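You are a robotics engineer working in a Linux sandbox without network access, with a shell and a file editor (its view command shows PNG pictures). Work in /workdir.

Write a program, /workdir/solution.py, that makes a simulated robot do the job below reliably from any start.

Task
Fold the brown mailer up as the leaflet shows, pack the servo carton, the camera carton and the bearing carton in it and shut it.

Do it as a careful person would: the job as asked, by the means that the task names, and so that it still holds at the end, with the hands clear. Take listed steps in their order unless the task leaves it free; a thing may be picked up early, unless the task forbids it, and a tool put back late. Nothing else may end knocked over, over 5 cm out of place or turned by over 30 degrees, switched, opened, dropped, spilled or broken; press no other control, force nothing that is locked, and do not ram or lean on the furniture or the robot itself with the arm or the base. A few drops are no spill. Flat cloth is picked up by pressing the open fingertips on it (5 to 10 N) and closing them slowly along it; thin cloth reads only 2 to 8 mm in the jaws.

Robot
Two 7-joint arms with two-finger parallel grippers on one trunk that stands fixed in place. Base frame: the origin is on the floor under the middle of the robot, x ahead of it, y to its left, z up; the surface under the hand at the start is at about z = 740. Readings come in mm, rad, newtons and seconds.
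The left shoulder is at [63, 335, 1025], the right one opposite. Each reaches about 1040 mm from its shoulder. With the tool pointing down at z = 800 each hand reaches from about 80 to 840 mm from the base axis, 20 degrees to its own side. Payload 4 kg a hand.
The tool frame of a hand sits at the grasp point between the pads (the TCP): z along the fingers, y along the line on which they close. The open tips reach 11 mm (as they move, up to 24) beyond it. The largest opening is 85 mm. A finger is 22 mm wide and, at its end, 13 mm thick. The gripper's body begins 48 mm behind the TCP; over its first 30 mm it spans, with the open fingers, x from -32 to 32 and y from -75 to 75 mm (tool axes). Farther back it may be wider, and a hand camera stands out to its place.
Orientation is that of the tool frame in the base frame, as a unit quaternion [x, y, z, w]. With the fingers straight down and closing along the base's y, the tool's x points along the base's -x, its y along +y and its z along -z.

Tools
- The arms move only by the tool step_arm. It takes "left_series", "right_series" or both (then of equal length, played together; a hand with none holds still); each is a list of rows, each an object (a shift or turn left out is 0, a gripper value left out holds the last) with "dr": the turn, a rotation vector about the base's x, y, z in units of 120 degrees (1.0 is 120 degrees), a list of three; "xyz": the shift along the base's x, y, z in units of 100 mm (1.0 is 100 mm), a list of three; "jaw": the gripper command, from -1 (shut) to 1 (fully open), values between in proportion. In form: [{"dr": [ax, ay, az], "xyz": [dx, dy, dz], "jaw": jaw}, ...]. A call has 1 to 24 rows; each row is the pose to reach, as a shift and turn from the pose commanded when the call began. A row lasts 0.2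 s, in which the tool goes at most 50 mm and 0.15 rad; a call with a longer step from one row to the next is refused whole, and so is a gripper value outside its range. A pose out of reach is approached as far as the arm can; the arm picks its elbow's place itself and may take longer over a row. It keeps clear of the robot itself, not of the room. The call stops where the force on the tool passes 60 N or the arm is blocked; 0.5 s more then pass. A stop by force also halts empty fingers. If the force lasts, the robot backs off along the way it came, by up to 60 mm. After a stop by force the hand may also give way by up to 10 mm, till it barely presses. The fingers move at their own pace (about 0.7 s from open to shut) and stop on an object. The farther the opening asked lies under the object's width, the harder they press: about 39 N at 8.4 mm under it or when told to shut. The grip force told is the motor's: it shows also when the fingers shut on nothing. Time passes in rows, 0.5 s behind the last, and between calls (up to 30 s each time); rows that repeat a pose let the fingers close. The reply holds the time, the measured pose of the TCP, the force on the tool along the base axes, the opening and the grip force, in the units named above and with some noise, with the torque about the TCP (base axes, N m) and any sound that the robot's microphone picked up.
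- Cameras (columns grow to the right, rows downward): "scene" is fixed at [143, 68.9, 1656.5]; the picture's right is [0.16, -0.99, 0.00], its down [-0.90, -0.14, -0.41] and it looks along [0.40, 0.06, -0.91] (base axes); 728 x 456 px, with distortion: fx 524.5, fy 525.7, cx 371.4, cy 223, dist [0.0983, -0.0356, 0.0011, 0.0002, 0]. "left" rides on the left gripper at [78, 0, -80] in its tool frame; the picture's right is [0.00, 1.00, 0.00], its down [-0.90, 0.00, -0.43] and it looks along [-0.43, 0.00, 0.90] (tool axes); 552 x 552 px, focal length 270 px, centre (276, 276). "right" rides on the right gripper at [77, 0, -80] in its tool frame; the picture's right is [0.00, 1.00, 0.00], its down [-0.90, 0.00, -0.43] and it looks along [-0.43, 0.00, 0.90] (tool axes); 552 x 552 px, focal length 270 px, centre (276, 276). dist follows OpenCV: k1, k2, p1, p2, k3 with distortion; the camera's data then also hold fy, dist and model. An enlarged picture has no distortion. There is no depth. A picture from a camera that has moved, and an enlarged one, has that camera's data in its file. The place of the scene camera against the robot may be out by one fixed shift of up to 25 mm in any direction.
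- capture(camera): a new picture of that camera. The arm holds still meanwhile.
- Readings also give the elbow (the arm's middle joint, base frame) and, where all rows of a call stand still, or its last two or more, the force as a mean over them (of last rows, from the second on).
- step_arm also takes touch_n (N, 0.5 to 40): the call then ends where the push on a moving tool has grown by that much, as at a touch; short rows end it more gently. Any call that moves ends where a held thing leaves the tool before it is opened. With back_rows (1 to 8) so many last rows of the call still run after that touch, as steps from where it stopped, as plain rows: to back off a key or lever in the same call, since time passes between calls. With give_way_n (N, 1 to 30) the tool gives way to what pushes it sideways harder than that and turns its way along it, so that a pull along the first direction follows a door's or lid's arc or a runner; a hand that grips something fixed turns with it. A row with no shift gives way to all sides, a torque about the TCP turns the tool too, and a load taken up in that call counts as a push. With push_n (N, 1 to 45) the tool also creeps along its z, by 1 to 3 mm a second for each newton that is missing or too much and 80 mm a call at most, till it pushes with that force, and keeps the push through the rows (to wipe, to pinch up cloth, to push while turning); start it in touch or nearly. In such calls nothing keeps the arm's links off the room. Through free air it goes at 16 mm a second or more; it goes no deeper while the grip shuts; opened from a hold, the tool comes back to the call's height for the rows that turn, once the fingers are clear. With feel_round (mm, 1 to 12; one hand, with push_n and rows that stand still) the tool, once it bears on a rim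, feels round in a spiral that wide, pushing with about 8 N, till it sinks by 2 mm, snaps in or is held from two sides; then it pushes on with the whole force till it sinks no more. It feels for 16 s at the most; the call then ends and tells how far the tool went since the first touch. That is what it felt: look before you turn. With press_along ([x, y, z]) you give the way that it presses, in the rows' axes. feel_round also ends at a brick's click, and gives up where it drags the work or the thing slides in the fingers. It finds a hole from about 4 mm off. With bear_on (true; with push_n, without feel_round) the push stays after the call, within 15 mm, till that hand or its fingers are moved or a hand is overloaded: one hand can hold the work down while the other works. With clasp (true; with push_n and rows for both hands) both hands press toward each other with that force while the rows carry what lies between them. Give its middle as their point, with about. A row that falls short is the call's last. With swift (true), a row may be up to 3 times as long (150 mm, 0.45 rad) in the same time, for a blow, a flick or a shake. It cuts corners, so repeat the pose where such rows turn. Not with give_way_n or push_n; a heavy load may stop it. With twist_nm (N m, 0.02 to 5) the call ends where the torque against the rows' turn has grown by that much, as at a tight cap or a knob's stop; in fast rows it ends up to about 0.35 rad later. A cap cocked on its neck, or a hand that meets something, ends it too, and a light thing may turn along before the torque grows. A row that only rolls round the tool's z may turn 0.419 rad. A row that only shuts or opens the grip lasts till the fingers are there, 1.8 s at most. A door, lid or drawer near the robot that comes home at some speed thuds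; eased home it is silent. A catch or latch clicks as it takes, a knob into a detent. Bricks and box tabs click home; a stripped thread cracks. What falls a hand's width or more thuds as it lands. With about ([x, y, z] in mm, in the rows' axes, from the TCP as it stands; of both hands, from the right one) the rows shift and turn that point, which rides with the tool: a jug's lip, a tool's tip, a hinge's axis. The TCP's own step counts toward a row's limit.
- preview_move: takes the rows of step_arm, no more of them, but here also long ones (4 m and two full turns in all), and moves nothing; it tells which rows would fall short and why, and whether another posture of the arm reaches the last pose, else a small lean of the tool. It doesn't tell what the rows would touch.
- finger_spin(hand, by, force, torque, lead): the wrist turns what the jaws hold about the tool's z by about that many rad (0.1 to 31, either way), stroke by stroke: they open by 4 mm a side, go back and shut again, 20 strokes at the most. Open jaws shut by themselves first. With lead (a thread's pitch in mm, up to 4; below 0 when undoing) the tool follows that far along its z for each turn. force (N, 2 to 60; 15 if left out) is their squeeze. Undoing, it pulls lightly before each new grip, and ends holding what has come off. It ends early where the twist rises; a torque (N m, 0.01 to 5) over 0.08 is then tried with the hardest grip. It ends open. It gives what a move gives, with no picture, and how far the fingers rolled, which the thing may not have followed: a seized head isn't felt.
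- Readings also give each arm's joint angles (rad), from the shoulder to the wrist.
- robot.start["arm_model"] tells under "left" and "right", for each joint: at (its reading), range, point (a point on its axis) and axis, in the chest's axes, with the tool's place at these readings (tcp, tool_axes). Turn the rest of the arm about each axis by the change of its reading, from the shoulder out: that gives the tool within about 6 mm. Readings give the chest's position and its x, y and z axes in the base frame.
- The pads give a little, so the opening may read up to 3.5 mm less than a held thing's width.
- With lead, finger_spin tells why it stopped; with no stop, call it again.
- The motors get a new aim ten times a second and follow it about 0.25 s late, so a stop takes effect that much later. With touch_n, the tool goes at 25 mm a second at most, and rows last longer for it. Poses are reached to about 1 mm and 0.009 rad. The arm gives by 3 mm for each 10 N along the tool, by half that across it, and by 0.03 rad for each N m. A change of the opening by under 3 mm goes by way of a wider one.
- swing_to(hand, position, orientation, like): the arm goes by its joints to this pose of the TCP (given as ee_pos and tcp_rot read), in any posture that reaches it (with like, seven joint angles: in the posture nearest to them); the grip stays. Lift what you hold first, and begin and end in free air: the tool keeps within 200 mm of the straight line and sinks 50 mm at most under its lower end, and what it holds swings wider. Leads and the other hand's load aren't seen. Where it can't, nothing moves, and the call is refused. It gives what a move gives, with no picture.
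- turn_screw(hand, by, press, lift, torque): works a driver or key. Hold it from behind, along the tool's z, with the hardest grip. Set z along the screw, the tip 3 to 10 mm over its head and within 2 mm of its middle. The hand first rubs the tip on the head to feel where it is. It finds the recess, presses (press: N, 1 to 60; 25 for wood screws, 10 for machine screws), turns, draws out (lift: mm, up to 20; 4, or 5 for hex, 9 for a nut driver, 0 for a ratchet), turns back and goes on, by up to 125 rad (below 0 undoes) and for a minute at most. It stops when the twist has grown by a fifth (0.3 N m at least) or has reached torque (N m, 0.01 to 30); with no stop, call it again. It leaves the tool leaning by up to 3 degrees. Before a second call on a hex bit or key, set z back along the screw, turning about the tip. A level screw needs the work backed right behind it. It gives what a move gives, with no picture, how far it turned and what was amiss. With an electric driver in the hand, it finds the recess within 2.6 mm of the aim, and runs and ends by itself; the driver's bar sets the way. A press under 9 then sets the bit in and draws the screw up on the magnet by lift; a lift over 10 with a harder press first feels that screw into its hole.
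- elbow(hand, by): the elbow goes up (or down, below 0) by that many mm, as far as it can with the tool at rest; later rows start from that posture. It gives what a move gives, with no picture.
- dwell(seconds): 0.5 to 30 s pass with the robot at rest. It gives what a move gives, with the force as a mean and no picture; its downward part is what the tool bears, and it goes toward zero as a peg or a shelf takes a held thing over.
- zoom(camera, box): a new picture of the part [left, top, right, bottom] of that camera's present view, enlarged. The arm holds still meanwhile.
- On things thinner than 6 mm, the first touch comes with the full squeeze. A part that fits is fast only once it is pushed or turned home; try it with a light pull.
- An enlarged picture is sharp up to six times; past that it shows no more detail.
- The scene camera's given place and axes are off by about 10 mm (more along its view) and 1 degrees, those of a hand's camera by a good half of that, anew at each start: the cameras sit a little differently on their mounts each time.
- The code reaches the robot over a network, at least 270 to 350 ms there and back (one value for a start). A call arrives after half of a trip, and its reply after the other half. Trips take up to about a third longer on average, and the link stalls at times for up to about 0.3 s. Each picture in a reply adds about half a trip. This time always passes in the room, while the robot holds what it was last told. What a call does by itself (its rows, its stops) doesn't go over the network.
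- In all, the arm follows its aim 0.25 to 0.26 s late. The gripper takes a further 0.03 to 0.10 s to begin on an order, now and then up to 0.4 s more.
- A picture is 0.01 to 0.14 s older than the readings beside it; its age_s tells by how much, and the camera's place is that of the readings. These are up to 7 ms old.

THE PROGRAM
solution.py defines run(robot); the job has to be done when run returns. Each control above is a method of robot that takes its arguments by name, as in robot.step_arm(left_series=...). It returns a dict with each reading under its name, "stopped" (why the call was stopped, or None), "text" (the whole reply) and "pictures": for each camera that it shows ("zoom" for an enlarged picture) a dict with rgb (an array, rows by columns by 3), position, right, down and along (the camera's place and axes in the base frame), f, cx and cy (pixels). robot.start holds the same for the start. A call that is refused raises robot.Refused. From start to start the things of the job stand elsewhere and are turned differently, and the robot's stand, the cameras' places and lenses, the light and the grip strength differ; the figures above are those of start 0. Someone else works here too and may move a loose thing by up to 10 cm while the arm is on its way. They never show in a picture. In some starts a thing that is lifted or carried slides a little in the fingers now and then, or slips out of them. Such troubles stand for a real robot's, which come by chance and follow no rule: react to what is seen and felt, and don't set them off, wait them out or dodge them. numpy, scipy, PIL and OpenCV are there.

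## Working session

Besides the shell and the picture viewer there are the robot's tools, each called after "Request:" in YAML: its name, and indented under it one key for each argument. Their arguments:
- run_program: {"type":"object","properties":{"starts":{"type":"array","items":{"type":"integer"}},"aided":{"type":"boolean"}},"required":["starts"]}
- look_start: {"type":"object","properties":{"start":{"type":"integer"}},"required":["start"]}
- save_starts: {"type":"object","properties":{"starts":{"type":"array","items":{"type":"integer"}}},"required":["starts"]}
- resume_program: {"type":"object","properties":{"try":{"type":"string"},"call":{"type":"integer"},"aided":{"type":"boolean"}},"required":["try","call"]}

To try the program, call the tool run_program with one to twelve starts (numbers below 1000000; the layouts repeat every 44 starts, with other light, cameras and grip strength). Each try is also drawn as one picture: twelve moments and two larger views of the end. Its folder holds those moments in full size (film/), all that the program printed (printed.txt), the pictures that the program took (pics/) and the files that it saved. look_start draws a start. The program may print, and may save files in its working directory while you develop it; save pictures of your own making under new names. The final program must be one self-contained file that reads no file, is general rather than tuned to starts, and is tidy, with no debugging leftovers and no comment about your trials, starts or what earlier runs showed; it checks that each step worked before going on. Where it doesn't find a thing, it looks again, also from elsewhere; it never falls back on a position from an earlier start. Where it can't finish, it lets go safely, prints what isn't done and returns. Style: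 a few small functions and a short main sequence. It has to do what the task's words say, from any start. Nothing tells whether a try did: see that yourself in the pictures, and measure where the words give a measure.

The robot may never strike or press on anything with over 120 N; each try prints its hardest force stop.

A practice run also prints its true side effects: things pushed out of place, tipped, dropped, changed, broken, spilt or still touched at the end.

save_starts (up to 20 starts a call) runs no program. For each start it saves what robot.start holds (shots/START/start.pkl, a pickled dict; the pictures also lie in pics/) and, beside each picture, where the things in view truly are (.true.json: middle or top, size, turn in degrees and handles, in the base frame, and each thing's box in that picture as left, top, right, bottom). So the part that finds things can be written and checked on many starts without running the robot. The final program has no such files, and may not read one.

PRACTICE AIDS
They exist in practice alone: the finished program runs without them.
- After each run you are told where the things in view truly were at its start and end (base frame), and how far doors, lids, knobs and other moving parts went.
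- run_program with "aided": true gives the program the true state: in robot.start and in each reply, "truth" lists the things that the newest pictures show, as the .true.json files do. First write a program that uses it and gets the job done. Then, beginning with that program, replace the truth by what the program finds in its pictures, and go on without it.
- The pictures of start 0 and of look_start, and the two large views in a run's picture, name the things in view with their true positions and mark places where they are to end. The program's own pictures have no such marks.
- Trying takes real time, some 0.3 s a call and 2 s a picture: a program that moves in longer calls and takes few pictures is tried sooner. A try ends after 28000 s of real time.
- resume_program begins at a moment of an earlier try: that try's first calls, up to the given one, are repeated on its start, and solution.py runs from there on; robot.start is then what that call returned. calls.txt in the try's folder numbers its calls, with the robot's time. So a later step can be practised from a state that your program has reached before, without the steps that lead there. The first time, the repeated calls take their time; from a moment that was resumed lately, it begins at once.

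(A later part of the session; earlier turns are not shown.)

```bash
cd /workdir; cat dev/src/c_hands.py dev/src/d_plan.py
```

```text
# ---------------------------------------------------------------- moving

UPPER_ARM, FOREARM = 421, 314


def tip_length(gap):
    """How far the fingertips reach beyond the tool's origin."""
    return np.interp(gap, [0, 21, 43, 64, 85], [24.1, 24.1, 22, 17.9, 11.2])


def tool_axes(q):
    return turn((-q[4], q[3], 0)) @ turn((0, 0, q[5])) @ np.diag([1, -1, -1])


def wrist(q):
    return q[:3] - 334 * tool_axes(q)[:, 2]


def shoulder(side):
    return vec(60, 335 * side, 1025) - TABLE


def arm_line(side, q, out=70):
    """Shoulder, elbow, wrist and fingertips at this pose, with the elbow swung out by this angle."""
    reach = wrist(q) - shoulder(side)
    length, ahead = np.clip(np.linalg.norm(reach), 200, 730), unit(reach)
    along = (length ** 2 + UPPER_ARM ** 2 - FOREARM ** 2) / (2 * length)
    aside = turn(-side * out * ahead) @ unit(vec(0, 0, 1) - ahead[2] * ahead)
    elbow = shoulder(side) + along * ahead + np.sqrt(UPPER_ARM ** 2 - along ** 2) * aside
    return np.array([shoulder(side), elbow, wrist(q), q[:3]])


def posture(side, q):
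    """The joint angles at this pose, with the elbow out so far that the wrist can roll both ways."""
    def joints(out):
        links = np.array([(0, 0, 1), *map(unit, np.diff(arm_line(side, q, out), axis=0))])
        hinges = [vec(0, 1, 0), *np.cross(links[:-1], links[1:]), -tool_axes(q)[:, 1]]
        twists = [np.arctan2(np.cross(a, b) @ link, a @ b) for a, b, link in zip(hinges, hinges[1:], links)]
        bends = np.arccos((links[:-1] * links[1:]).sum(1))
        return np.degrees(np.insert(twists * vec(-side, side, side, side), (1, 2, 3), bends))
    return min(map(joints, (70, 80, 90, 55, 40)), key=lambda angles: max(abs(angles[6]), 165))


class Hand:
    """One arm, moved through fingertip poses."""

    def __init__(self, rig, name):
        self.rig, self.name, self.side = rig, name, SIDE[name]
        self.other = None
        self.bearing, self.post, self.taken_at = 0, None, None
        self.aim = pose(0, 0, 0, gap=min(self.reading('opening'), 85))
        self.sync()

    def reading(self, key):
        return self.rig.reply[f'{self.name}_{key}']

    def joints(self):
        return np.degrees(self.reading('joint angles'))

    def force(self):
        return vec(*(self.rig.reply.get(f'{self.name}_mean force') or self.reading('wrist_force')))

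    def is_free(self):
        return np.linalg.norm(self.force()) < 2.5

    def tool_frame(self, q):
        axes = tool_axes(q)
        return q[:3] + self.origin() - axes[:, 2] * tip_length(q[6]), axes

    def origin(self):
        return TABLE + self.rig.cameras[self.name].error[6:]

    def measured(self):
        axes = Rotation.from_quat(self.reading('tcp_rot')).as_matrix()
        back, gap = -axes[:, 2], self.aim[6]
        slant = max(np.hypot(*back[:2]), 1e-9)
        lean = back[:2] / slant * np.degrees(np.arctan2(slant, back[2]))
        x, y, _ = turn((-lean[1], lean[0], 0)).T @ axes[:, 0]
        tip = self.reading('ee_pos') - self.origin() - back * tip_length(gap)
        return pose(*tip, *lean, np.degrees(np.arctan2(y, x)), gap)

    def is_at(self, q, within=6):
        return abs(wrap(self.measured() - q))[:6].max() < within

    def sync(self):
        self.aim = self.measured()

    def rows(self, way, mm):
        """The way cut into steps of at most so many mm."""
        rows, start = [], self.aim
        for end in way:
            end = pose(*end[:5], start[5] + wrap(end[5] - start[5]), end[6])
            length = np.linalg.norm(self.tool_frame(end)[0] - self.tool_frame(start)[0])
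            angle = np.hypot(*(end - start)[3:5]) + abs(end - start)[5]
            rows += list(np.linspace(start, end, int(max(length / mm, angle / 8)) + 2)[1:])
            start = end
        return rows

    def play(self, rows, **options):
        origin, axes = self.tool_frame(self.aim)
        series = [{'xyz': list((position - origin) / 100),
                   'dr': list(Rotation.from_matrix(turned @ axes.T).as_rotvec(degrees=True) / 120),
                   'jaw': float(np.clip(q[6] / 42.5 - 1, -1, 1))}
                  for q, (position, turned) in zip(rows, map(self.tool_frame, rows))]
        self.aim = rows[-1]
        return self.rig.call('step_arm', **{f'{self.name}_series': series}, **options)['stopped']

    def move(self, *way, mm=45, rest=0, sync=True):
        """Goes through the poses and rests for so many rows. With sync off, the way goes on
        from the pose last asked for, which keeps up a push."""
        if sync and self.is_free():
            self.sync()
        rows = self.rows(way, mm)
        rows += rows[-1:] * max(rest, mm > 30)
        stops = 0
        while rows:
            some, rows = rows[:24], rows[24:]
            why = self.play(some)
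            if why:
                self.sync()
                stops += 1
                row = re.search(r'row (\d+)', why)
                if stops > 3 or not row or not ('held thing' in why or self.other.name in why):
                    raise Failed(f'the {self.name} hand was {why}')
                rows = self.rows(some[int(row.group(1)) - 1:] + rows, 45)
            self.other.keep_bearing(renew=bool(why))
        if self.is_free() and not self.is_at(self.aim, 4):
            self.sync()

    def placed(self, q):
        """A pose that is given in the mailer's frame, mirrored for the right hand."""
        return self.rig.mailer.at(*(q * vec(1, self.side, 1, 1, self.side, self.side, 1)))

    def work(self, *way, sync=False, **options):
        self.move(*map(self.placed, way), sync=sync, **options)

    def rise(self, height):
        self.sync()
        if self.aim[2] < height - 3:
            self.move(self.aim + shift(z=height - self.aim[2]))

    def travel(self, q, height=0):
        """Goes to a pose by way of this height, and there takes the posture that suits the pose."""
        self.let_go()
        self.rise(height or q[2])
        end = q + shift(z=max(height - q[2], 0))
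        joints = posture(self.side, end)
        if abs(joints - self.joints())[6] > 110:
            self.unwind(joints[6])
        self.move(end)
        if not self.is_at(end):
            self.move(end, rest=2)
        if not self.is_at(end):
            raise Failed(f'the {self.name} hand falls short of its aim')
        if abs(joints - self.joints()).max() > 15:
            self.swing(end)
        if height > q[2]:
            self.move(q)

    def swing(self, q):
        """Goes to a pose in free air and to its usual posture, however the arm was wound before."""
        position, axes = self.tool_frame(q)
        self.rig.call('swing_to', hand=self.name, position=list(position), like=list(np.radians(posture(self.side, q))),
                      orientation=list(Rotation.from_matrix(axes).as_quat()))
        self.sync()

    def unwind(self, roll):
        """Rolls the wrist to this angle; where there is no room for that, nearer to the shoulder."""
        for _ in range(3):
            by = self.side * (posture(self.side, self.aim)[6] - roll)
            try:
                return self.swing(self.aim + pose(0, 0, 0, azimuth=by))
            except Failed:
                self.move(self.aim + shift(*90 * unit(shoulder(self.side)[:2] - self.aim[:2]), 15))

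    def lower_elbow(self):
        """Takes the elbow well out, which keeps the wrist from straightening."""
        by = TABLE[2] + arm_line(self.side, self.aim, 85)[1, 2] - self.reading('elbow')[2]
        if by < -30:
            self.rig.call('elbow', hand=self.name, by=by)

    def bear(self, force):
        """Presses down and keeps pressing while the other hand works."""
        self.play([self.aim] * 6, push_n=force, press_along=[0, 0, -1], bear_on=True)
        self.bearing = force

    def keep_bearing(self, renew=False):
        if self.bearing and (renew or self.force()[2] < .6 * self.bearing):
            self.sync()
            self.bear(self.bearing)

    def let_go(self):
        """Takes the fingers straight up from what they press on."""
        if self.bearing:
            self.bearing, self.post = 0, None
            self.rig.call('step_arm', **{f'{self.name}_series': [{'xyz': [0, 0, .4]}]})
            self.sync()

    def view(self):
        return self.rig.view(self.name)


class Rig:
    """The robot, its newest readings and what it knows of the mailer."""

    def __init__(self, robot):
        self.robot, self.reply = robot, robot.start
        self.cameras = {name: Camera() for name in ('left', 'right', 'scene')}
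        self.left, self.right = self.hands = Hand(self, 'left'), Hand(self, 'right')
        self.left.other, self.right.other = self.right, self.left
        self.mailer, self.cartons, self.table, self.station = Mailer(0, 0, 0), {}, None, None
        self.clicks = 0

    def call(self, tool, **arguments):
        try:
            reply = getattr(self.robot, tool)(**arguments)
        except self.robot.Refused as why:
            raise Failed(f'{tool} was refused: {why}') from None
        if 'left_ee_pos' in reply:
            self.reply = reply
        self.clicks += 'click' in reply['text']
        return reply

    def wait(self, seconds):
        self.call('dwell', seconds=seconds)

    def view(self, camera):
        return View(self.call('capture', camera=camera)['pictures'][camera], self.cameras[camera])


# ---------------------------------------------------------------- choosing where to work

def strain(side, poses, spots):
    """By how many mm these poses in the mailer's frame lie beyond an arm's easy reach."""
    wrists = place([wrist(pose(*q)) for q in poses], spots)
    reach = np.linalg.norm(wrists - shoulder(side), axis=-1)
    return np.max([265 - reach, reach - 700, 175 - wrists[..., 0], 0 * reach], 0).max(-1)


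class Table:
    """Where things can stand on the mat, and where the blank has room, which is also off its front edge."""

    def __init__(self, mat, front):
        self.mat = filled(mat, 21)
        self.support = depth_in(self.mat)
        self.room = depth_in(self.mat | (abs(MAP[..., 0] - (front + 180) / 2) < (front - 140) / 2))
        self.sides_place = place_for_sides(self)
        self.back_place = place_for_back(self, self.sides_place)

    @staticmethod
    def lack(depth, points, spots):
        """By how many mm these points in the mailer's frame lack 8 mm of this support or room."""
        found = read(depth, cells(place([(x, y, 0) for x, y in points], np.reshape(spots, (-1, 3)))), True)
        return np.maximum(8 - found, 0).max(1)


BLANK_CORNERS = [(x, s * y) for s in (1, -1) for x, y in (
    (-112, 100), (-94, 132), (-46, 213), (0, 214), (46, 213), (120, 130), (187, 129), (260, 66), (266, 0))]


def place_for_sides(table):
    """Where the sides are folded and the mailer is packed and shut."""
    spots = grid(range(430, 530, 5), range(60, 280, 5), (8, 12, 16))
    cost = (table.lack(table.support, [(-52, 87), (-52, -87), (-24, 238), (-24, -238)], spots)
            + table.lack(table.room, [(50, 214), (50, -214), (150, 130), (150, -130), (130, 0)], spots)
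            + strain(1, [(33, 82, 15, -37)], spots)
            + strain(-1, [(19, -10, 80, -8), (-9, 16, 80, -8), (94, -15, 150, 0, -22), (-22, -15, 124, 0, -8)], spots)
            + table.lack(table.support, [(-60, -345), (60, -345)], spots) * .15
            + abs(spots - (465, 145, 12)) @ (.08, .03, .3))
    return spots[cost.argmin()]


def place_for_back(table, near):
    """Where the back wall is raised, which needs room beyond the tuck."""
    spots = grid(range(320, 480, 5), range(40, 290, 10), range(0, 50, 5))
    cost = (table.lack(table.support, [(-45, 87), (-45, -87), (-30, -190), (300, -30), (300, 50)], spots)
            + table.lack(table.room, BLANK_CORNERS, spots)
            + strain(1, [(284, 10, 0), (-98, 15, 108, -26)], spots)
            + strain(-1, [(5, -10, 0), (0, -190, 0, 0, -25)], spots)
            + abs(spots - (430, near[1], 5)) @ (.03, .05, .1))
    return spots[cost.argmin()]


def way_between(table, start, end):
    """Places through which the blank gets from one place to another, brushing against the least."""
    def way(bow, turning):
        share = np.linspace(0, 1, 13)[:, None]
        middles = np.array([place([(60, 0, 0)], spot)[0, :2] for spot in (start, end)])
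        middle = middles[0] + share * (middles[1] - middles[0]) + sin(180 * share) * bow
        yaw = start[2] + share * turning
        return np.hstack([middle - 60 * np.hstack([cos(yaw), sin(yaw)]), yaw])

    def cost(option):
        spots = way(*option)
        return (table.lack(table.room, BLANK_CORNERS, spots).sum() + table.lack(table.support, [(30, 0)], spots).sum()
                + strain(-1, [(-53, 0, 50)], spots).max() + .05 * np.hypot(*option[0]) + .2 * abs(option[1]))

    short = wrap(end[2] - start[2])
    bows = grid(range(-100, 61, 20), range(-100, 101, 20))
    return way(*min(itertools.product(bows, (short, short - 360 * np.sign(short))), key=cost))


def crowding(hand, work, hold):
    """By how many mm the arms come too near each other at these poses in the mailer's frame."""
    lines = [arm_line(side, hand.rig.mailer.at(*q)) for side, q in ((hand.side, work), (-hand.side, hold))]
    ones, others = (np.linspace(line[:-1], line[1:], 12).reshape(-1, 3) for line in lines)
    return max(140 - np.linalg.norm(ones[:, None] - others, axis=2).min(), 0)


def roles_for_front(rig):
    """The hand that folds the front wall, and the pose in which the other holds the blank meanwhile."""
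    def post(y, lean):
        return pose(0, y, 2 + 11 * sin(lean), 0, lean * np.sign(y), 90 * np.sign(y), 65)

    def cost(option):
        hand, y, lean = option
        s, spot = np.sign(y), rig.mailer.spot
        lifting = [(pose(x, -30 * s, z), pose(30, 20 * s, 0)) for x, z in ((-130, 0), (-130, 90), (-70, 50))]
        sweeping = [(pose(x, -45 * s, z), post(y, lean)) for x, z in ((-120, 20), (-50, 50), (-20, 25))]
        return (sum(strain(hand.side, [work], spot) + strain(-hand.side, [hold], spot) + crowding(hand, work, hold)
                    for work, hold in lifting + sweeping)
                + 3 * rig.table.lack(rig.table.support, [(-40, y * 1.05), (40, y * 1.05)], spot)[0]
                - .1 * abs(y) + .1 * lean)

    hand, y, lean = min(itertools.product(rig.hands, (180, -180, 150, -150), (0, 20)), key=cost)
    return hand, post(-hand.side * y, lean)


def easy_azimuth(hand, poses):
    """The azimuth, as near 180 as may be, that keeps the wrist off its stop at these poses."""
    def winding(azimuth):
        return max(158, *[abs(posture(hand.side, hand.placed(pose(*q[:3], azimuth=azimuth)))[6]) for q in poses])

    return min((180, 165, 195, 150, 210), key=winding)


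def parking(table, cartons, spots):
    """New places for the cartons that lie where the blank goes on these spots or the hands work."""
    blank = np.array([(x, y, 0) for x, y in BLANK_CORNERS[:9] + BLANK_CORNERS[:8:-1]])
    hands = (place(grid((-170, -110), (-50, 50), [0])[[0, 1, 3, 2]], spots[0]),
             place(grid((-100, 100), (-245, 245), [0])[[0, 1, 3, 2]], spots[-1]))
    clear = -depth_in(patches([*place(blank, spots), *hands]))
    reach = np.linalg.norm(MAP + (0, 0, 345) - shoulder(-1), axis=2)
    ease = np.min([clear - 40, table.support - 28, 700 - reach, reach - 280, MAP[..., 0] - 230], 0)
    places, moves = {name: carton.spot for name, carton in cartons.items()}, {}
    for name in sorted(places, key=lambda name: ease.flat[distance_to(places[name]).argmin()]):
        here = distance_to(places[name])
        apart = np.min([distance_to(spot) for other, spot in places.items() if other != name], 0) - 80
        if min(apart.flat[here.argmin()], clear.flat[here.argmin()] - 40, 700 - reach.flat[here.argmin()]) < 0:
            best = (np.minimum(np.minimum(ease, apart), 12) - .02 * here).argmax()
            places[name] = moves[name] = MAP.reshape(-1, 3)[best]
    return moves
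```

```bash
cd /workdir; cat dev/src/a_geometry.py dev/src/e_look.py dev/src/h_main.py
```

```text
"""Folds the mailer, packs the three cartons into it and shuts it.

Lengths are in mm and angles in degrees; heights count from the table top. The mailer's own
frame lies in the middle of its floor, with x toward the lid and y to the left.
"""
import contextlib
import itertools
import re

import cv2
import numpy as np
from scipy.spatial.transform import Rotation

TABLE = np.array([0, 0, 740.0])
SIDE = {'left': 1, 'right': -1}


class Failed(Exception):
    """A step did not work; the text says what is not done."""


# ---------------------------------------------------------------- geometry

def vec(*values):
    return np.array(values, float)


def unit(vector):
    return vector / np.linalg.norm(vector)


def sin(angle):
    return np.sin(np.radians(angle))


def cos(angle):
    return np.cos(np.radians(angle))


def wrap(angle, period=360):
    return (angle + period / 2) % period - period / 2


def turn(rotation_vector):
    return cv2.Rodrigues(np.radians(vec(*rotation_vector)))[0]


def grid(*axes):
    return np.stack(np.meshgrid(*axes, indexing='ij'), -1).reshape(-1, len(axes)).astype(float)


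def place(points, spots):
    """Points of a thing in the base frame, for one (x, y, yaw) of the thing or for many."""
    x, y, yaw = np.moveaxis(np.asarray(spots, float)[..., None], -2, 0)
    px, py, pz = np.asarray(points, float).T
    return np.stack(np.broadcast_arrays(x + cos(yaw) * px - sin(yaw) * py,
                                        y + sin(yaw) * px + cos(yaw) * py, pz), -1)


def pose(x, y, z, lean_x=0, lean_y=0, azimuth=180, gap=0):
    """A hand's pose: where its fingertips are, the way the tool's back leans, the side its
    camera is on, and the opening of the fingers."""
    return vec(x, y, z, lean_x, lean_y, azimuth, gap)


def shift(x=0, y=0, z=0):
    return vec(x, y, z, 0, 0, 0, 0)


def with_gap(q, gap):
    return vec(*q[:6], gap)


class Frame:
    """The place of a thing on the table."""

    def __init__(self, x, y, yaw):
        self.spot = vec(x, y, yaw)

    def along(self, x, y):
        return place([(x, y, 0)], (0, 0, self.spot[2]))[0, :2]

    def at(self, x, y, z, lean_x=0, lean_y=0, azimuth=180, gap=0):
        """A hand's pose that is given in this frame."""
        return pose(*place([(x, y, z)], self.spot)[0], *self.along(lean_x, lean_y),
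                    azimuth + self.spot[2], gap)

    def local(self, spot):
        """The x and y of a place in this frame."""
        return place([(*(spot - self.spot)[:2], 0)], (0, 0, -self.spot[2]))[0, :2]

    def near(self, spot, mm, degrees):
        error = self.spot - spot
        return np.hypot(*error[:2]) < mm and abs(wrap(error[2])) < degrees


# ---------------------------------------------------------------- the mailer

def list_panels():
    """name: (the panel it hangs on, the way it points, how far out its crease is, outline)"""
    def scaled(points, sx, sy):
        return [(sx * x, sy * y) for x, y in points]

    def across(points):
        return points + scaled(points[::-1], 1, -1)

    def lengthwise(points):
        return points + scaled(points[::-1], -1, 1)

    panels = {
        'floor': (None, (0, 0), 0, across([(-51.2, 87.2), (51.2, 87.2)])),
        'front': ('floor', (-1, 0), 51.2, across(
            [(-51.2, 84.6), (-111.8, 84.6), (-111.8, 11.3), (-106, 9.5), (-101.5, 3)])),
        'back': ('floor', (1, 0), 51.2, across([(51.2, 84.6), (111.7, 84.6)])),
        'lid': ('back', (1, 0), 111.7, across([(111.7, 77.7), (211.4, 77.7)])),
        'tuck': ('lid', (1, 0), 211.4, across(
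            [(211.4, 72.8), (244, 72.8), (252.5, 70.7), (259.7, 65.7), (264, 59.5), (266, 51)]))}
    ear = [(54.5, 84.6), (55.5, 129), (58.4, 131.4), (94, 131.4), (108.4, 106.8), (109.8, 84.6)]
    wing = [(115, 77.7), (115.5, 84), (119.7, 95.5), (124.9, 103.1), (132.3, 111), (143.1, 120),
            (155.5, 128.8), (187, 128.8), (206, 77.7)]
    for side, s in SIDE.items():
        for name, parent, crease, outline in (
                ('front ear', 'front', 84.6, scaled(ear, -1, 1)),
                ('back ear', 'back', 84.6, ear),
                ('wing', 'lid', 77.7, wing),
                ('outer', 'floor', 87.2, lengthwise([(52.6, 87.2), (52.6, 147.8)])),
                ('ridge', side + ' outer', 147.8, lengthwise([(48.7, 147.8), (48.7, 153.2)])),
                ('inner', side + ' ridge', 153.2,
                 lengthwise([(48.5, 153.2), (45.5, 212), (10, 212), (8, 214.5)]))):
            panels[f'{side} {name}'] = (parent, (0, s), crease, scaled(outline, 1, s))
    return panels


def rim_of(outline, spacing=7):
    """Points along an outline, each with the direction that points out of it."""
    corners = np.c_[outline, np.ones(len(outline))]
    up = (0, 0, np.sign(cv2.contourArea(np.float32(outline), oriented=True)))
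    points, outward = [], []
    for a, b in zip(corners, np.roll(corners, -1, 0)):
        length = np.linalg.norm(b - a)
        count = int(length / spacing)
        points += [a + (b - a) * (k + .5) / count for k in range(count)]
        outward += [np.cross(b - a, up) / length] * count
    return np.array(points), np.array(outward)


PANELS = list_panels()
RIMS = {name: rim_of(panel[3]) for name, panel in PANELS.items()}
CREASES = list(PANELS)[1:]


class Mailer(Frame):
    """The mailer's place and the angles of its creases, as last seen and as expected."""

    def __init__(self, x, y, yaw, angles=None):
        super().__init__(x, y, yaw)
        self.angles = dict.fromkeys(CREASES, 0.0) | (angles or {})
        self.expected = dict.fromkeys(CREASES, (0, .3))

    def expect(self, angles, doubt):
        self.angles.update(angles)
        self.expected.update({name: (angle, doubt) for name, angle in angles.items()})

    def hinged(self):
        """The turn and shift of each panel from where it lies in the flat blank."""
        moves = {'floor': (np.eye(3), np.zeros(3))}
        for name in CREASES:
            parent, (dx, dy), crease, _ = PANELS[name]
            fold, hinge = turn(vec(dy, -dx, 0) * self.angles[name]), vec(dx * crease, dy * crease, 1)
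            turned, shifted = moves[parent]
            moves[name] = turned @ fold, shifted + turned @ (hinge - fold @ hinge)
        return moves

    def outlines(self):
        return [place(np.c_[PANELS[name][3], np.ones(len(PANELS[name][3]))] @ turned.T + shifted, self.spot)
                for name, (turned, shifted) in self.hinged().items()]

    def rim(self, out=0.0, up=0.0):
        """The edge points of all panels in the mailer's frame, moved out of and off each panel."""
        return np.vstack([(RIMS[name][0] + out * RIMS[name][1] + (0, 0, up)) @ turned.T + shifted
                          for name, (turned, shifted) in self.hinged().items()])


# ---------------------------------------------------------------- finding things

OVERLOOK = pose(60, 20, 250, 0, 25, gap=85)  # from here a hand sees into the mailer, over its upright lid
LOOKOUT = pose(110, 100, 150, 0, 35, -90)  # from here it sees the mailer's back and side
NEARBY = grid(range(-120, 121, 8), range(-120, 121, 8), range(-32, 33, 4))
ANYWHERE = grid(range(220, 660, 12), range(-100, 420, 12), range(-180, 180, 6))


def home(hand):
    return pose(370, 185 + 285 * hand.side, 280, gap=85)


def views_around(hand):
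    """Pictures of the table from three sides."""
    s, views = hand.side, []
    for q in (pose(420, 130 + 110 * s, 150, 0, 25 * s, 180, 85), pose(430, 130 - 20 * s, 230, 0, 0, -90 * s, 85),
              pose(520, 130 + 150 * s, 260, -15, 0, 0, 85)):
        hand.travel(q)
        views.append(hand.view())
    hand.travel(home(hand))
    return views


def survey(rig):
    """Finds the blank, calibrates the cameras on it, and maps the mat."""
    rig.cameras = {name: Camera() for name in rig.cameras}
    for hand in rig.hands:
        hand.swing(home(hand))
    views = [rig.view('scene'), *views_around(rig.left), *views_around(rig.right)]
    mailer = rig.mailer = Mailer(0, 0, 0)
    mailer.spot = search(views[0:1] + views[2::3], mailer, ANYWHERE)
    if fit(views, mailer, list(rig.cameras.values()), (24, 20, 14, 14, 8, 8, 4, 3, 3))[0] < .7:
        raise Failed('the blank is not found')
    learn_casts(views, mailer)
    rig.table = Table(*mat_seen(views, mailer))


def locate(rig, views, spot):
    """Takes the mailer's place from these views if they show it well near this spot."""
    trial = Mailer(*spot, rig.mailer.angles)
    trial.expected = rig.mailer.expected
    matched, doubt = fit(views, trial)
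    if matched < .5 or doubt > 2.5:
        return False
    rig.mailer.spot, rig.mailer.angles = trial.spot, trial.angles
    return True


def look(rig, views):
    """Updates the mailer's place: from the first view if that will do, else by a search in all cameras."""
    if not locate(rig, views[:1], rig.mailer.spot):
        views = views + [rig.view(name) for name, camera in rig.cameras.items()
                         if camera not in [view.camera for view in views]]
        if not any(locate(rig, views, search(views, rig.mailer, spots))
                   for spots in (rig.mailer.spot + NEARBY, ANYWHERE)):
            raise Failed('the mailer is not seen')


def approach(hand, q, height=0):
    """Brings the hand over a pose in the mailer's frame, and looks where the mailer is now."""
    rig, q = hand.rig, q + shift(z=max(height - q[2], 0))
    before = rig.mailer.spot
    hand.travel(hand.placed(q))
    view = hand.view()
    look(rig, [view])
    if not rig.mailer.near(before, 20, 6):
        raise Failed('the mailer has been moved')
    if not rig.mailer.near(before, 3, 1):
        hand.work(q)
    return view


def confirm(hand, crease, usual, least, steady=False):
    """Looks at a crease that has been folded; fails if it stands at less than the least angle.
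    With steady, it also fails if the mailer has slid away from the folding finger."""
    rig, before = hand.rig, hand.rig.mailer.spot
    views = [hand.view(), rig.view('scene')]
    rig.mailer.expect({crease: usual}, 5)
    with contextlib.suppress(Failed):
        look(rig, views)
    rig.mailer.expect({crease: likeliest_angle(views, rig.mailer, rig.table, crease, usual)}, 5)
    look(rig, views)
    if rig.mailer.angles[crease] < least:
        raise Failed(f'the {crease} crease stands at {rig.mailer.angles[crease]:.0f} degrees')
    if steady and not rig.mailer.near(before, 9, 5):
        raise Failed('the mailer has slid away')


def seek_carton(hand, name, views):
    """Updates a carton's place from these views, or else from further ones."""
    rig = hand.rig
    carton = find_carton(views, rig.mailer, name, rig.table.support > -30)
    for x, y in ((360, -100), (480, -200), (480, 100), (330, 200)):
        if carton is None:
            hand.travel(pose(x, y, 280, gap=85))
            carton = find_carton([hand.view()], rig.mailer, name, rig.table.support > -30)
    if carton is None:
        raise Failed(f'the {name} carton is not found')
    rig.cartons[name] = carton


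# ---------------------------------------------------------------- the job

def draw_back(hand):
    """Puts a held carton back, opens the fingers, draws them off the work and takes them home."""
    hand.let_go()
    taken_at, hand.taken_at = hand.taken_at, None
    if taken_at is not None and hand.reading('opening') > hand.aim[6] + 4:
        hand.travel(with_gap(taken_at, hand.aim[6]) + shift(z=35), 100)
        set_down(hand, taken_at + shift(z=1))
    hand.sync()
    q = with_gap(hand.aim, min(hand.reading('opening') + 12, 85))
    hand.move(q, rest=2)
    hand.move(q - shift(*tool_axes(q)[:, 2] * np.clip(200 - q[2], 0, 50)), mm=20)
    go_home(hand)


def back_off(rig):
    """Clears both hands of the work, the one that holds it down last."""
    for hand in sorted(rig.hands, key=lambda hand: hand.bearing):
        for clear in (draw_back, draw_back, lambda hand: hand.swing(home(hand))):
            try:
                clear(hand)
                break
            except Failed as why:
                print(f'backing off: {why}')


def attempt(rig, step, arguments):
    """Does a step with the mailer in its place; where that fails, backs off and tries again."""
    for tries_left in (3, 2, 1, 0):
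        try:
            if rig.station is not None:
                carry(rig.right, rig.station)
            return step(*arguments)
        except Failed as why:
            print(f'{step.__name__}: {why}')
            back_off(rig)
            if not tries_left:
                raise


def move_on(rig):
    """Takes the mailer to the place for the next folds."""
    rig.station = rig.table.sides_place if rig.mailer.angles['back'] > 60 else rig.table.back_place
    carry(rig.right, rig.station)


def list_steps(rig):
    left, right = rig.hands
    return [
        (survey, rig), (make_room, rig), (raise_front, rig),
        (make_room, rig), (move_on, rig), (raise_back, left), (move_on, rig),
        (fold_ear, left, 'back'), (fold_ear, left, 'front'), (fold_ear, right, 'back'), (fold_ear, right, 'front'),
        (square_walls, right), (raise_side, right), (raise_side, left), (lock_side, left), (lock_side, right),
        (put_in, right, 'camera', 22, -10, 2.5), (slide_aside, right, 'camera', -1, 0, -14),
        (put_in, right, 'bearing', -14, 14, 2.5), (slide_aside, right, 'bearing', 1, -5, -8),
        (put_in, right, 'servo', 4, 4.5, 10.5),
        (fold_wing, left), (fold_tuck, right), (fold_wing, right), (shut, right)]


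def run(robot):
    rig = Rig(robot)
    steps = list_steps(rig)
    for number, (step, *arguments) in enumerate(steps):
        try:
            attempt(rig, step, arguments)
        except Failed:
            print('Not done:', ', '.join(step.__name__ for step, *_ in steps[number:]))
            return
    print('The mailer is folded, packed and shut.')
```

```bash
cd /workdir; cat dev/src/b_vision.py dev/src/f_cartons.py
```

```text
# ---------------------------------------------------------------- seeing

CARD, MAT = 1, -1


class Camera:
    """What is learnt about a camera: the shift and turn of its mount, the shift of its arm's
    readings, and its colour cast."""
    DOUBT = [4, 4, 8, .5, .5, .5, 1.5, 1.5, 1.5]

    def __init__(self):
        self.error, self.cast = np.zeros(9), 0.0


class View:
    """A picture, with its pixels sorted into brown card, blue mat and all else."""

    def __init__(self, picture, camera):
        self.picture, self.camera = picture, camera
        self.axes = np.array([picture['right'], picture['down'], picture['along']])
        self.rgb = cv2.GaussianBlur(np.float32(picture['rgb']), (0, 0), .7) + 4
        self.warmth = self.rgb[..., 0] - self.rgb[..., 2]
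        self.sort_pixels()

    def sort_pixels(self):
        red, green, blue = np.moveaxis(np.log(self.rgb), 2, 0)
        self.tint, self.greenness = red - blue - self.camera.cast, green - (red + blue) / 2
        plain = (abs(self.greenness - .04) < .12) & (self.rgb.max(2) > 30)
        warm = self.tint > np.where(self.rgb[..., 0] > 250, .1, .2)
        self.kind = np.float32(CARD * (plain & warm & (self.tint < 1.2))
                               + MAT * (plain & (self.tint < -.1) & (self.tint > -.8)))

    def local(self, points):
        mount, twist, arm = self.camera.error.reshape(3, 3)
        return (points + (TABLE + arm - self.picture['position'])) @ (turn(twist) @ self.axes).T + mount

    def project(self, points):
        picture, local = self.picture, self.local(points)
        x, y = np.moveaxis(local[..., :2] / np.maximum(local[..., 2:], 10), -1, 0)
        if 'dist' in picture:
            k1, k2, p1, p2, k3 = picture['dist']
            r2 = np.minimum(x * x + y * y, 1.5)
            gain = 1 + r2 * (k1 + r2 * (k2 + r2 * k3))
            x, y = (x * gain + 2 * p1 * x * y + p2 * (r2 + 2 * x * x),
                    y * gain + 2 * p2 * x * y + p1 * (r2 + 2 * y * y))
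        return np.stack([picture['cx'] + picture['f'] * x,
                         picture['cy'] + picture.get('fy', picture['f']) * y], -1) - .5

    def ground(self):
        """Where the line of sight through each pixel meets the table."""
        picture, (rows, columns) = self.picture, np.indices(self.kind.shape)
        rays = np.dstack([columns - picture['cx'], rows - picture['cy'], 0 * rows + picture['f']]) @ self.axes
        eye = picture['position'] - TABLE
        return eye - rays * eye[2] / np.minimum(rays[..., 2:], -1)

    def cover(self, outlines):
        """The pixels that these outlines fill."""
        mask = np.zeros(self.kind.shape, np.uint8)
        for outline in outlines:
            if self.local(outline)[:, 2].min() > 10:
                cv2.fillPoly(mask, [np.int32(self.project(outline) * 16)], 1, shift=4)
        return mask


def read(image, pixels, smooth=False):
    """The image's values at rows of pixels; 0 outside it."""
    return cv2.remap(image, np.float32(pixels), None, cv2.INTER_LINEAR if smooth else cv2.INTER_NEAREST)


def search(views, mailer, spots):
    """Of these places, the one where most of the mailer's edges have card inside and mat outside."""
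    inner, outer, scores = mailer.rim(-10)[::6], mailer.rim(14)[::6], []
    for some in np.array_split(spots, len(spots) // 4000 + 1):
        pairs = [read(view.kind, view.project(place(inner, some)))
                 - read(view.kind, view.project(place(outer, some))) for view in views]
        scores.append((np.hstack(pairs) == CARD - MAT).sum(1))
    return spots[np.hstack(scores).argmax()]


def match_edges(view, mailer, reach):
    """Looks for the step from card to mat near each point of the mailer's expected silhouette.
    Gives the points found, the way out at each, where the step lies that way and how sure it is,
    and the share of the points in sight that were found."""
    points, beside, above = (place(mailer.rim(*by), mailer.spot) for by in ((0, 0), (1, 0), (0, 1)))
    pixels = view.project(points)
    tangent = view.project(points + np.cross(above - points, beside - points)) - pixels
    way = tangent[:, ::-1] * (1, -1) / (np.linalg.norm(tangent, axis=1, keepdims=True) + 1e-9)
    mask = np.float32(view.cover(mailer.outlines()))
    way *= np.diff(read(mask, pixels[:, None] + vec(3, -3)[:, None] * way[:, None]))
    line = pixels[:, None] + np.arange(-reach - 3, reach + 4)[:, None] * way[:, None]
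    kind, warmth = (np.lib.stride_tricks.sliding_window_view(values, 7, 1)
                    for values in (read(view.kind, line), read(view.warmth, line, True)))
    step = (kind[..., 0] == CARD) & (kind[..., 6] == MAT)
    strength = step * (warmth[..., :3].sum(2) - warmth[..., 4:].sum(2))
    best = (strength * np.exp(-np.linspace(-1, 1, 2 * reach + 1) ** 2 / 2)).argmax(1)
    found = np.flatnonzero(strength.max(1) > 40)
    profile = warmth[found, best[found]]
    card_share = ((profile - profile[:, 6:]) / (profile[:, :1] - profile[:, 6:])).clip(0, 1)
    thickness = abs(((view.project(above) - pixels) * way).sum(1))[found]
    offset = best[found] - reach - 3.5 + card_share.sum(1) - thickness
    noise = np.hypot(.5, .5 * view.picture['f'] / view.local(points[found])[:, 2])
    in_sight = way.any(1) & (kind[:, reach, [0, 6]] != 0).all(1)
    return found, way[found], (pixels[found] * way[found]).sum(1) + offset, noise, in_sight.sum()


def fit(views, mailer, cameras=(), reaches=(14, 14, 8, 8, 4, 3, 3)):
    """Moves and bends the mailer, and corrects these cameras, till its edges match the views.
    Gives the share of the visible edges that match, and how far off its place may be."""
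    def put(values):
        mailer.spot = values[:3]
        mailer.angles = dict(zip(CREASES, values[3:]))
        for camera, error in zip(cameras, values[3 + len(CREASES):].reshape(-1, 9)):
            camera.error = error

    def misses(values):
        put(values)
        points = place(mailer.rim(), mailer.spot)
        return np.hstack([((view.project(points[found]) * way).sum(1) - seen) / noise
                          for view, (found, way, seen, noise, _) in zip(views, matches)])

    usual, leeway = np.transpose(list(mailer.expected.values()))
    errors = [camera.error for camera in cameras]
    values = np.hstack([mailer.spot, list(mailer.angles.values()), *errors])
    expected = np.hstack([mailer.spot, usual, *errors])
    doubt = np.hstack([5, 5, 2, leeway, Camera.DOUBT * len(cameras)])
    for reach in reaches:
        matches = [match_edges(view, mailer, reach) for view in views]
        miss = misses(values)
        slopes = np.stack([(misses(values + nudge) - miss) / .01 for nudge in .01 * np.eye(len(values))], 1)
        weighted = slopes.T / (1 + (3 * miss / reach) ** 2)
        spread = np.linalg.inv(weighted @ slopes + np.diag(doubt ** -2))
        values = values - spread @ (weighted @ miss + (values - expected) / doubt ** 2)
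        put(values)
    matched = (abs(miss) < 2.5).sum() / max(sum(match[4] for match in matches), 30)
    return matched, np.sqrt(np.diag(spread)[:3] @ (1, 1, 4))


def likeliest_angle(views, mailer, table, crease, usual):
    """The angle of this crease at which the mailer covers the most card and the least mat, on the table."""
    def evidence(view):
        square = np.ones((7, 7), np.uint8)
        on_table = read(table.support, cells(view.ground())) > 15
        return cv2.erode(view.kind, square).clip(0, 1) * on_table + cv2.dilate(view.kind, square).clip(-1, 0)

    def overlap(angle):
        outlines = Mailer(*mailer.spot, mailer.angles | {crease: angle}).outlines()
        return sum((image * view.cover(outlines)).sum() for view, image in zip(views, images)) - 5 * abs(angle - usual)

    images = list(map(evidence, views))
    return max(range(usual % 5, usual + 15, 5), key=overlap)


def learn_casts(views, mailer):
    """Sets each camera's colour cast from the tints of the blank and of the mat around it."""
    inner, outer = (place(mailer.rim(out), mailer.spot) for out in (-10, 14))
    for camera in {view.camera for view in views}:
        tints = np.hstack([read(view.tint, view.project(np.stack([inner, outer])))
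                           for view in views if view.camera is camera])
        card, mat = tints[:, (tints[0] > .1) & (tints[1] < .1) & (tints[1] != 0)]
        if len(mat) > 30:
            camera.cast += (np.median(card) + 2 * np.median(mat)) / 3
    for view in views:
        view.sort_pixels()


# ---------------------------------------------------------------- the table and the cartons

CELL = 5
MAP_X, MAP_Y = np.arange(100, 950, CELL), np.arange(-450, 700, CELL)
MAP = grid(MAP_X, MAP_Y, [0]).reshape(len(MAP_X), len(MAP_Y), 3)
CARTONS = {'camera': (46, 46, 16), 'bearing': (50, 36, 16), 'servo': (56, 42, 21)}


def cells(points):
    return (points[..., 1::-1] - (MAP_Y[0], MAP_X[0])) / CELL


def patches(outlines):
    """The map's cells under these outlines."""
    mask = np.zeros(MAP.shape[:2], np.uint8)
    for outline in outlines:
        cv2.fillPoly(mask, [np.int32(cells(outline).round())], 1)
    return mask


def filled(mask, size):
    """The mask with its holes and bays of less than so many cells filled."""
    return cv2.morphologyEx(np.uint8(mask), cv2.MORPH_CLOSE, np.ones((size, size), np.uint8))


def depth_in(mask):
    """How far each cell lies inside the mask; below 0 outside it."""
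    inside, outside = (cv2.distanceTransform(np.uint8(part), cv2.DIST_L2, 5) for part in (mask > 0, mask == 0))
    return (inside - outside) * CELL


def distance_to(spot):
    return np.linalg.norm(MAP[..., :2] - spot[:2], axis=2)


def mat_seen(views, mailer):
    """The cells where the mat is bare or lies under the mailer, and the mat's front edge."""
    square = np.ones((5, 5), np.uint8)
    bare = np.max([cv2.morphologyEx(np.uint8(read(view.kind, view.project(MAP)) == MAT), cv2.MORPH_OPEN, square)
                   for view in views], 0)
    _, parts = cv2.connectedComponents(filled(bare | patches(mailer.outlines()), 5))
    mat = parts == parts.flat[distance_to(mailer.spot).argmin()]
    front = MAP_X[((mat & bare).sum(1) > 30).argmax()]
    return mat & (MAP[..., 0] >= front), front


def carton_pixels(view, mailer, name):
    """1 where the view shows this carton's colour, 0.5 for white, -1 for the mat, the mailer and
    the other cartons, and a little less than 0 for all else."""
    tint, greenness, red = view.tint, view.greenness, view.rgb[..., 0]
    on_mailer = (cv2.dilate(view.cover(mailer.outlines()), np.ones((5, 5))) > 0) & (view.kind == CARD)
    bright = red > min(1.3 * np.median(red[view.kind == MAT]), 250)
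    colours = {'camera': (greenness > .14) & (tint < -.15),
               'bearing': (abs(greenness - .15) < .3) & (tint > np.where(bright, .25, .7)) & ~on_mailer,
               'servo': (greenness < -.14) & (tint < .1)}
    other = (view.kind == MAT) | on_mailer | np.any(list(colours.values()), 0)
    floor = place(grid(range(-40, 41, 5), range(-70, 71, 5), [0]), mailer.spot)
    floor_tint = np.median(read(tint, view.project(floor[None])))
    print_on_mailer = on_mailer & (abs(tint - floor_tint) > .15) & (floor_tint > .2)
    return np.float32(np.select([view.rgb.max(2) < 35, colours[name], print_on_mailer, other, bright],
                                [-.01, 1, -.1, -1, .5], -.1))


def carton_corners(name):
    length, width, height = CARTONS[name]
    return grid((-length / 2, length / 2), (-width / 2, width / 2), (0, height))


def find_carton(views, mailer, name, within):
    """The place of a carton whose middle lies in these cells of the map, or None."""
    images = [carton_pixels(view, mailer, name) for view in views]
    tops = np.array([read(image, view.project(MAP + (0, 0, CARTONS[name][2])))
                     for view, image in zip(views, images)])
    seen = np.maximum((tops != 0).sum(0), 1)
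    colour, ground = (np.float32((tops == value).sum(0) / seen) for value in (1, -1))
    middle, large = (cv2.boxFilter(3 * colour - .5 * ground, -1, (n, n), normalize=False) for n in (15, 23))
    island = (cv2.blur(colour, (7, 7)) - (large - middle) / 304 - .4) * within
    if island.max() < .15:
        return None

    def overlap(spot):
        total = 0
        for view, image in zip(views, images):
            corners = view.project(place(carton_corners(name), spot)) * 2
            (left, top), (right, bottom) = np.int32(corners.min(0) - 2), np.int32(corners.max(0) + 3)
            if max(right - left, bottom - top) < 600:
                mask = np.zeros((bottom - top, right - left), np.uint8)
                cv2.fillConvexPoly(mask, cv2.convexHull(np.int32((corners - (left, top)) * 16)), 1, shift=4)
                part = cv2.warpAffine(image, np.float32([[2, 0, -left], [0, 2, -top]]), mask.shape[::-1])
                total += (part * mask).sum()
        return total

    spot = MAP.reshape(-1, 3)[island.argmax()]
    spot = max(spot + grid((-8, 0, 8), (-8, 0, 8), range(0, 180, 15)), key=overlap)
    for size in (4, 3, 2, 1.5, 1, .5):
        spot = max(spot + size * grid((0, -1, 1), (0, -1, 1), (0, -1.5, 1.5)), key=overlap)
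    return Frame(*spot)


# ---------------------------------------------------------------- handling the cartons

def direction_to(hand, spot):
    x, y = spot[:2] - shoulder(hand.side)[:2]
    return np.degrees(np.arctan2(y, x))


def grip_on(hand, name, any_side):
    """The easiest pose in which to grip a carton; its gap is the carton's width there."""
    def cost(option):
        quarter, lean = option
        off = wrap(yaw + 90 * quarter - direction_to(hand, vec(x, y)))
        return abs(off + 20) + lean + 4 * strain(hand.side, [grip(*option)], (0, 0, 0))

    def grip(quarter, lean):
        return Frame(x, y, yaw + 90 * quarter).at(0, 0, height - 10.5, -lean, gap=(width, length)[quarter % 2])

    length, width, height = CARTONS[name]
    x, y, yaw = hand.rig.cartons[name].spot
    quarters = range(0, 4, 1 if any_side or length == width else 2)
    return grip(*min(itertools.product(quarters, (8, 16, 24, 32) if any_side else [14]), key=cost))


def is_packed(rig, name):
    return rig.mailer.angles['left outer'] > 80 and (abs(rig.mailer.local(rig.cartons[name].spot)) < (50, 85)).all()


def check_grip(hand, name):
    if abs(hand.reading('opening') - hand.taken_at[6]) > 4:
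        raise Failed(f'the {name} carton is not in the fingers')


def pick(hand, name, any_side=False):
    """Takes a carton up, once it is seen to lie still from high up and from close above."""
    cartons, still = hand.rig.cartons, 0
    for _ in range(8):
        before = cartons[name].spot
        hand.travel(with_gap(grip_on(hand, name, any_side), 85) + shift(z=30 if still else 85))
        seek_carton(hand, name, [hand.view()])
        if is_packed(hand.rig, name):
            raise Failed(f'the {name} carton has fallen into the mailer')
        still = still + 1 if cartons[name].near(before, 12, 360) else 0
        if still == 2:
            break
    else:
        raise Failed(f'the {name} carton does not stay in its place')
    grip = grip_on(hand, name, any_side)
    hand.travel(with_gap(grip, grip[6] + 18) + shift(z=25))
    hand.move(with_gap(grip, grip[6] + 18), mm=10)
    hand.taken_at = grip
    hand.move(with_gap(grip, grip[6] - 10), rest=3)
    hand.rise(grip[2] + 40)
    check_grip(hand, name)


def set_down(hand, q):
    """Lowers the held carton to this pose and lets go of it."""
    width = hand.reading('opening')
    hand.move(with_gap(q, width - 10) + shift(z=10), mm=20)
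    hand.move(with_gap(q, width - 10), mm=4)
    hand.taken_at = None
    hand.move(with_gap(q, width + 5), rest=2, sync=False)
    hand.rise(36)


def park(hand, name, spot):
    pick(hand, name, any_side=True)
    z, lean = hand.taken_at[2] + .5, np.hypot(*hand.taken_at[3:5])
    q = Frame(*spot[:2], direction_to(hand, spot) - 15).at(0, 0, z, -lean, gap=hand.aim[6])
    hand.travel(q + shift(z=40))
    check_grip(hand, name)
    set_down(hand, q)
    hand.rise(90)
    hand.rig.cartons[name] = Frame(*spot)


def make_room(rig):
    """Moves the cartons that lie where the mailer is to go."""
    hand, table = rig.right, rig.table
    for _ in range(5):
        go_home(hand)
        views = [hand.view()]
        for name in CARTONS:
            seek_carton(hand, name, views)
        ways = [way_between(table, *ends) for ends in ((rig.mailer.spot, table.back_place),
                                                       (table.back_place, table.sides_place))]
        moves = parking(table, rig.cartons, np.vstack(ways))
        if not moves:
            return
        for name, spot in moves.items():
            park(hand, name, spot)
    raise Failed('the cartons stay in the way')


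def find_packed(hand, name):
    """A carton's place in the mailer's frame."""
    rig, view = hand.rig, approach(hand, OVERLOOK)
    floor = patches([place([(-40, -70, 0), (40, -70, 0), (40, 70, 0), (-40, 70, 0)], rig.mailer.spot)])
    carton = find_carton([view], rig.mailer, name, floor)
    if carton is None:
        rig.cartons[name] = Frame(*hand.placed(pose(-20, 250, 0))[:3])
        raise Failed(f'the {name} carton is not in the mailer')
    rig.cartons[name] = carton
    return rig.mailer.local(carton.spot)


def put_in(hand, name, x, y, z):
    """Sets a carton down in the mailer's middle, where the fingers have room to let go."""
    rig, mailer = hand.rig, hand.rig.mailer
    retire(hand.other)
    if not is_packed(rig, name):
        if hand.aim[2] > 200:
            hand.travel(hand.placed(pose(-20, 250, 240, gap=85)))
        easier_place = parking(rig.table, rig.cartons, [mailer.spot]).get(name)
        if easier_place is not None:
            park(hand, name, easier_place)
        pick(hand, name)
        held = hand.aim[6]
        hand.travel(hand.placed(pose(-20, 220, hand.aim[2], -14, gap=held)))
        check_grip(hand, name)
        approach(hand, pose(-15, hand.side * y, 85, -14, gap=held))
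        check_grip(hand, name)
        hand.move(mailer.at(min(x, 8), y, 60, -14, gap=held), mm=20)
        set_down(hand, mailer.at(x, y, hand.taken_at[2] + z, -14))
        hand.move(mailer.at(-15, 0, 100, -14, gap=hand.aim[6]))
    find_packed(hand, name)


def slide_aside(hand, name, side, offset, lean):
    """Pushes a packed carton along the floor till it lies near a side wall, which the wing must still pass."""
    def finger(y, z):
        return mailer.at(x + offset, side * y, z, lean)

    mailer, half = hand.rig.mailer, CARTONS[name][1] / 2
    x, y = mailer.local(hand.rig.cartons[name].spot)
    for _ in range(3):
        if side * y + half > 65:
            return
        start, end = side * y - half - 21, 56 - 2 * half
        hand.travel(mailer.at(-15, side * start, 100, lean), 240)
        hand.move(finger(start, 30), rest=1)
        hand.move(finger(start, 9), finger(end, 9), mm=8, rest=1)
        hand.move(finger(end - 3, 9), finger(end - 3, 30), mailer.at(-15, 0, 100, lean))
        x, y = find_packed(hand, name)
    raise Failed(f'the {name} carton does not slide aside')
```

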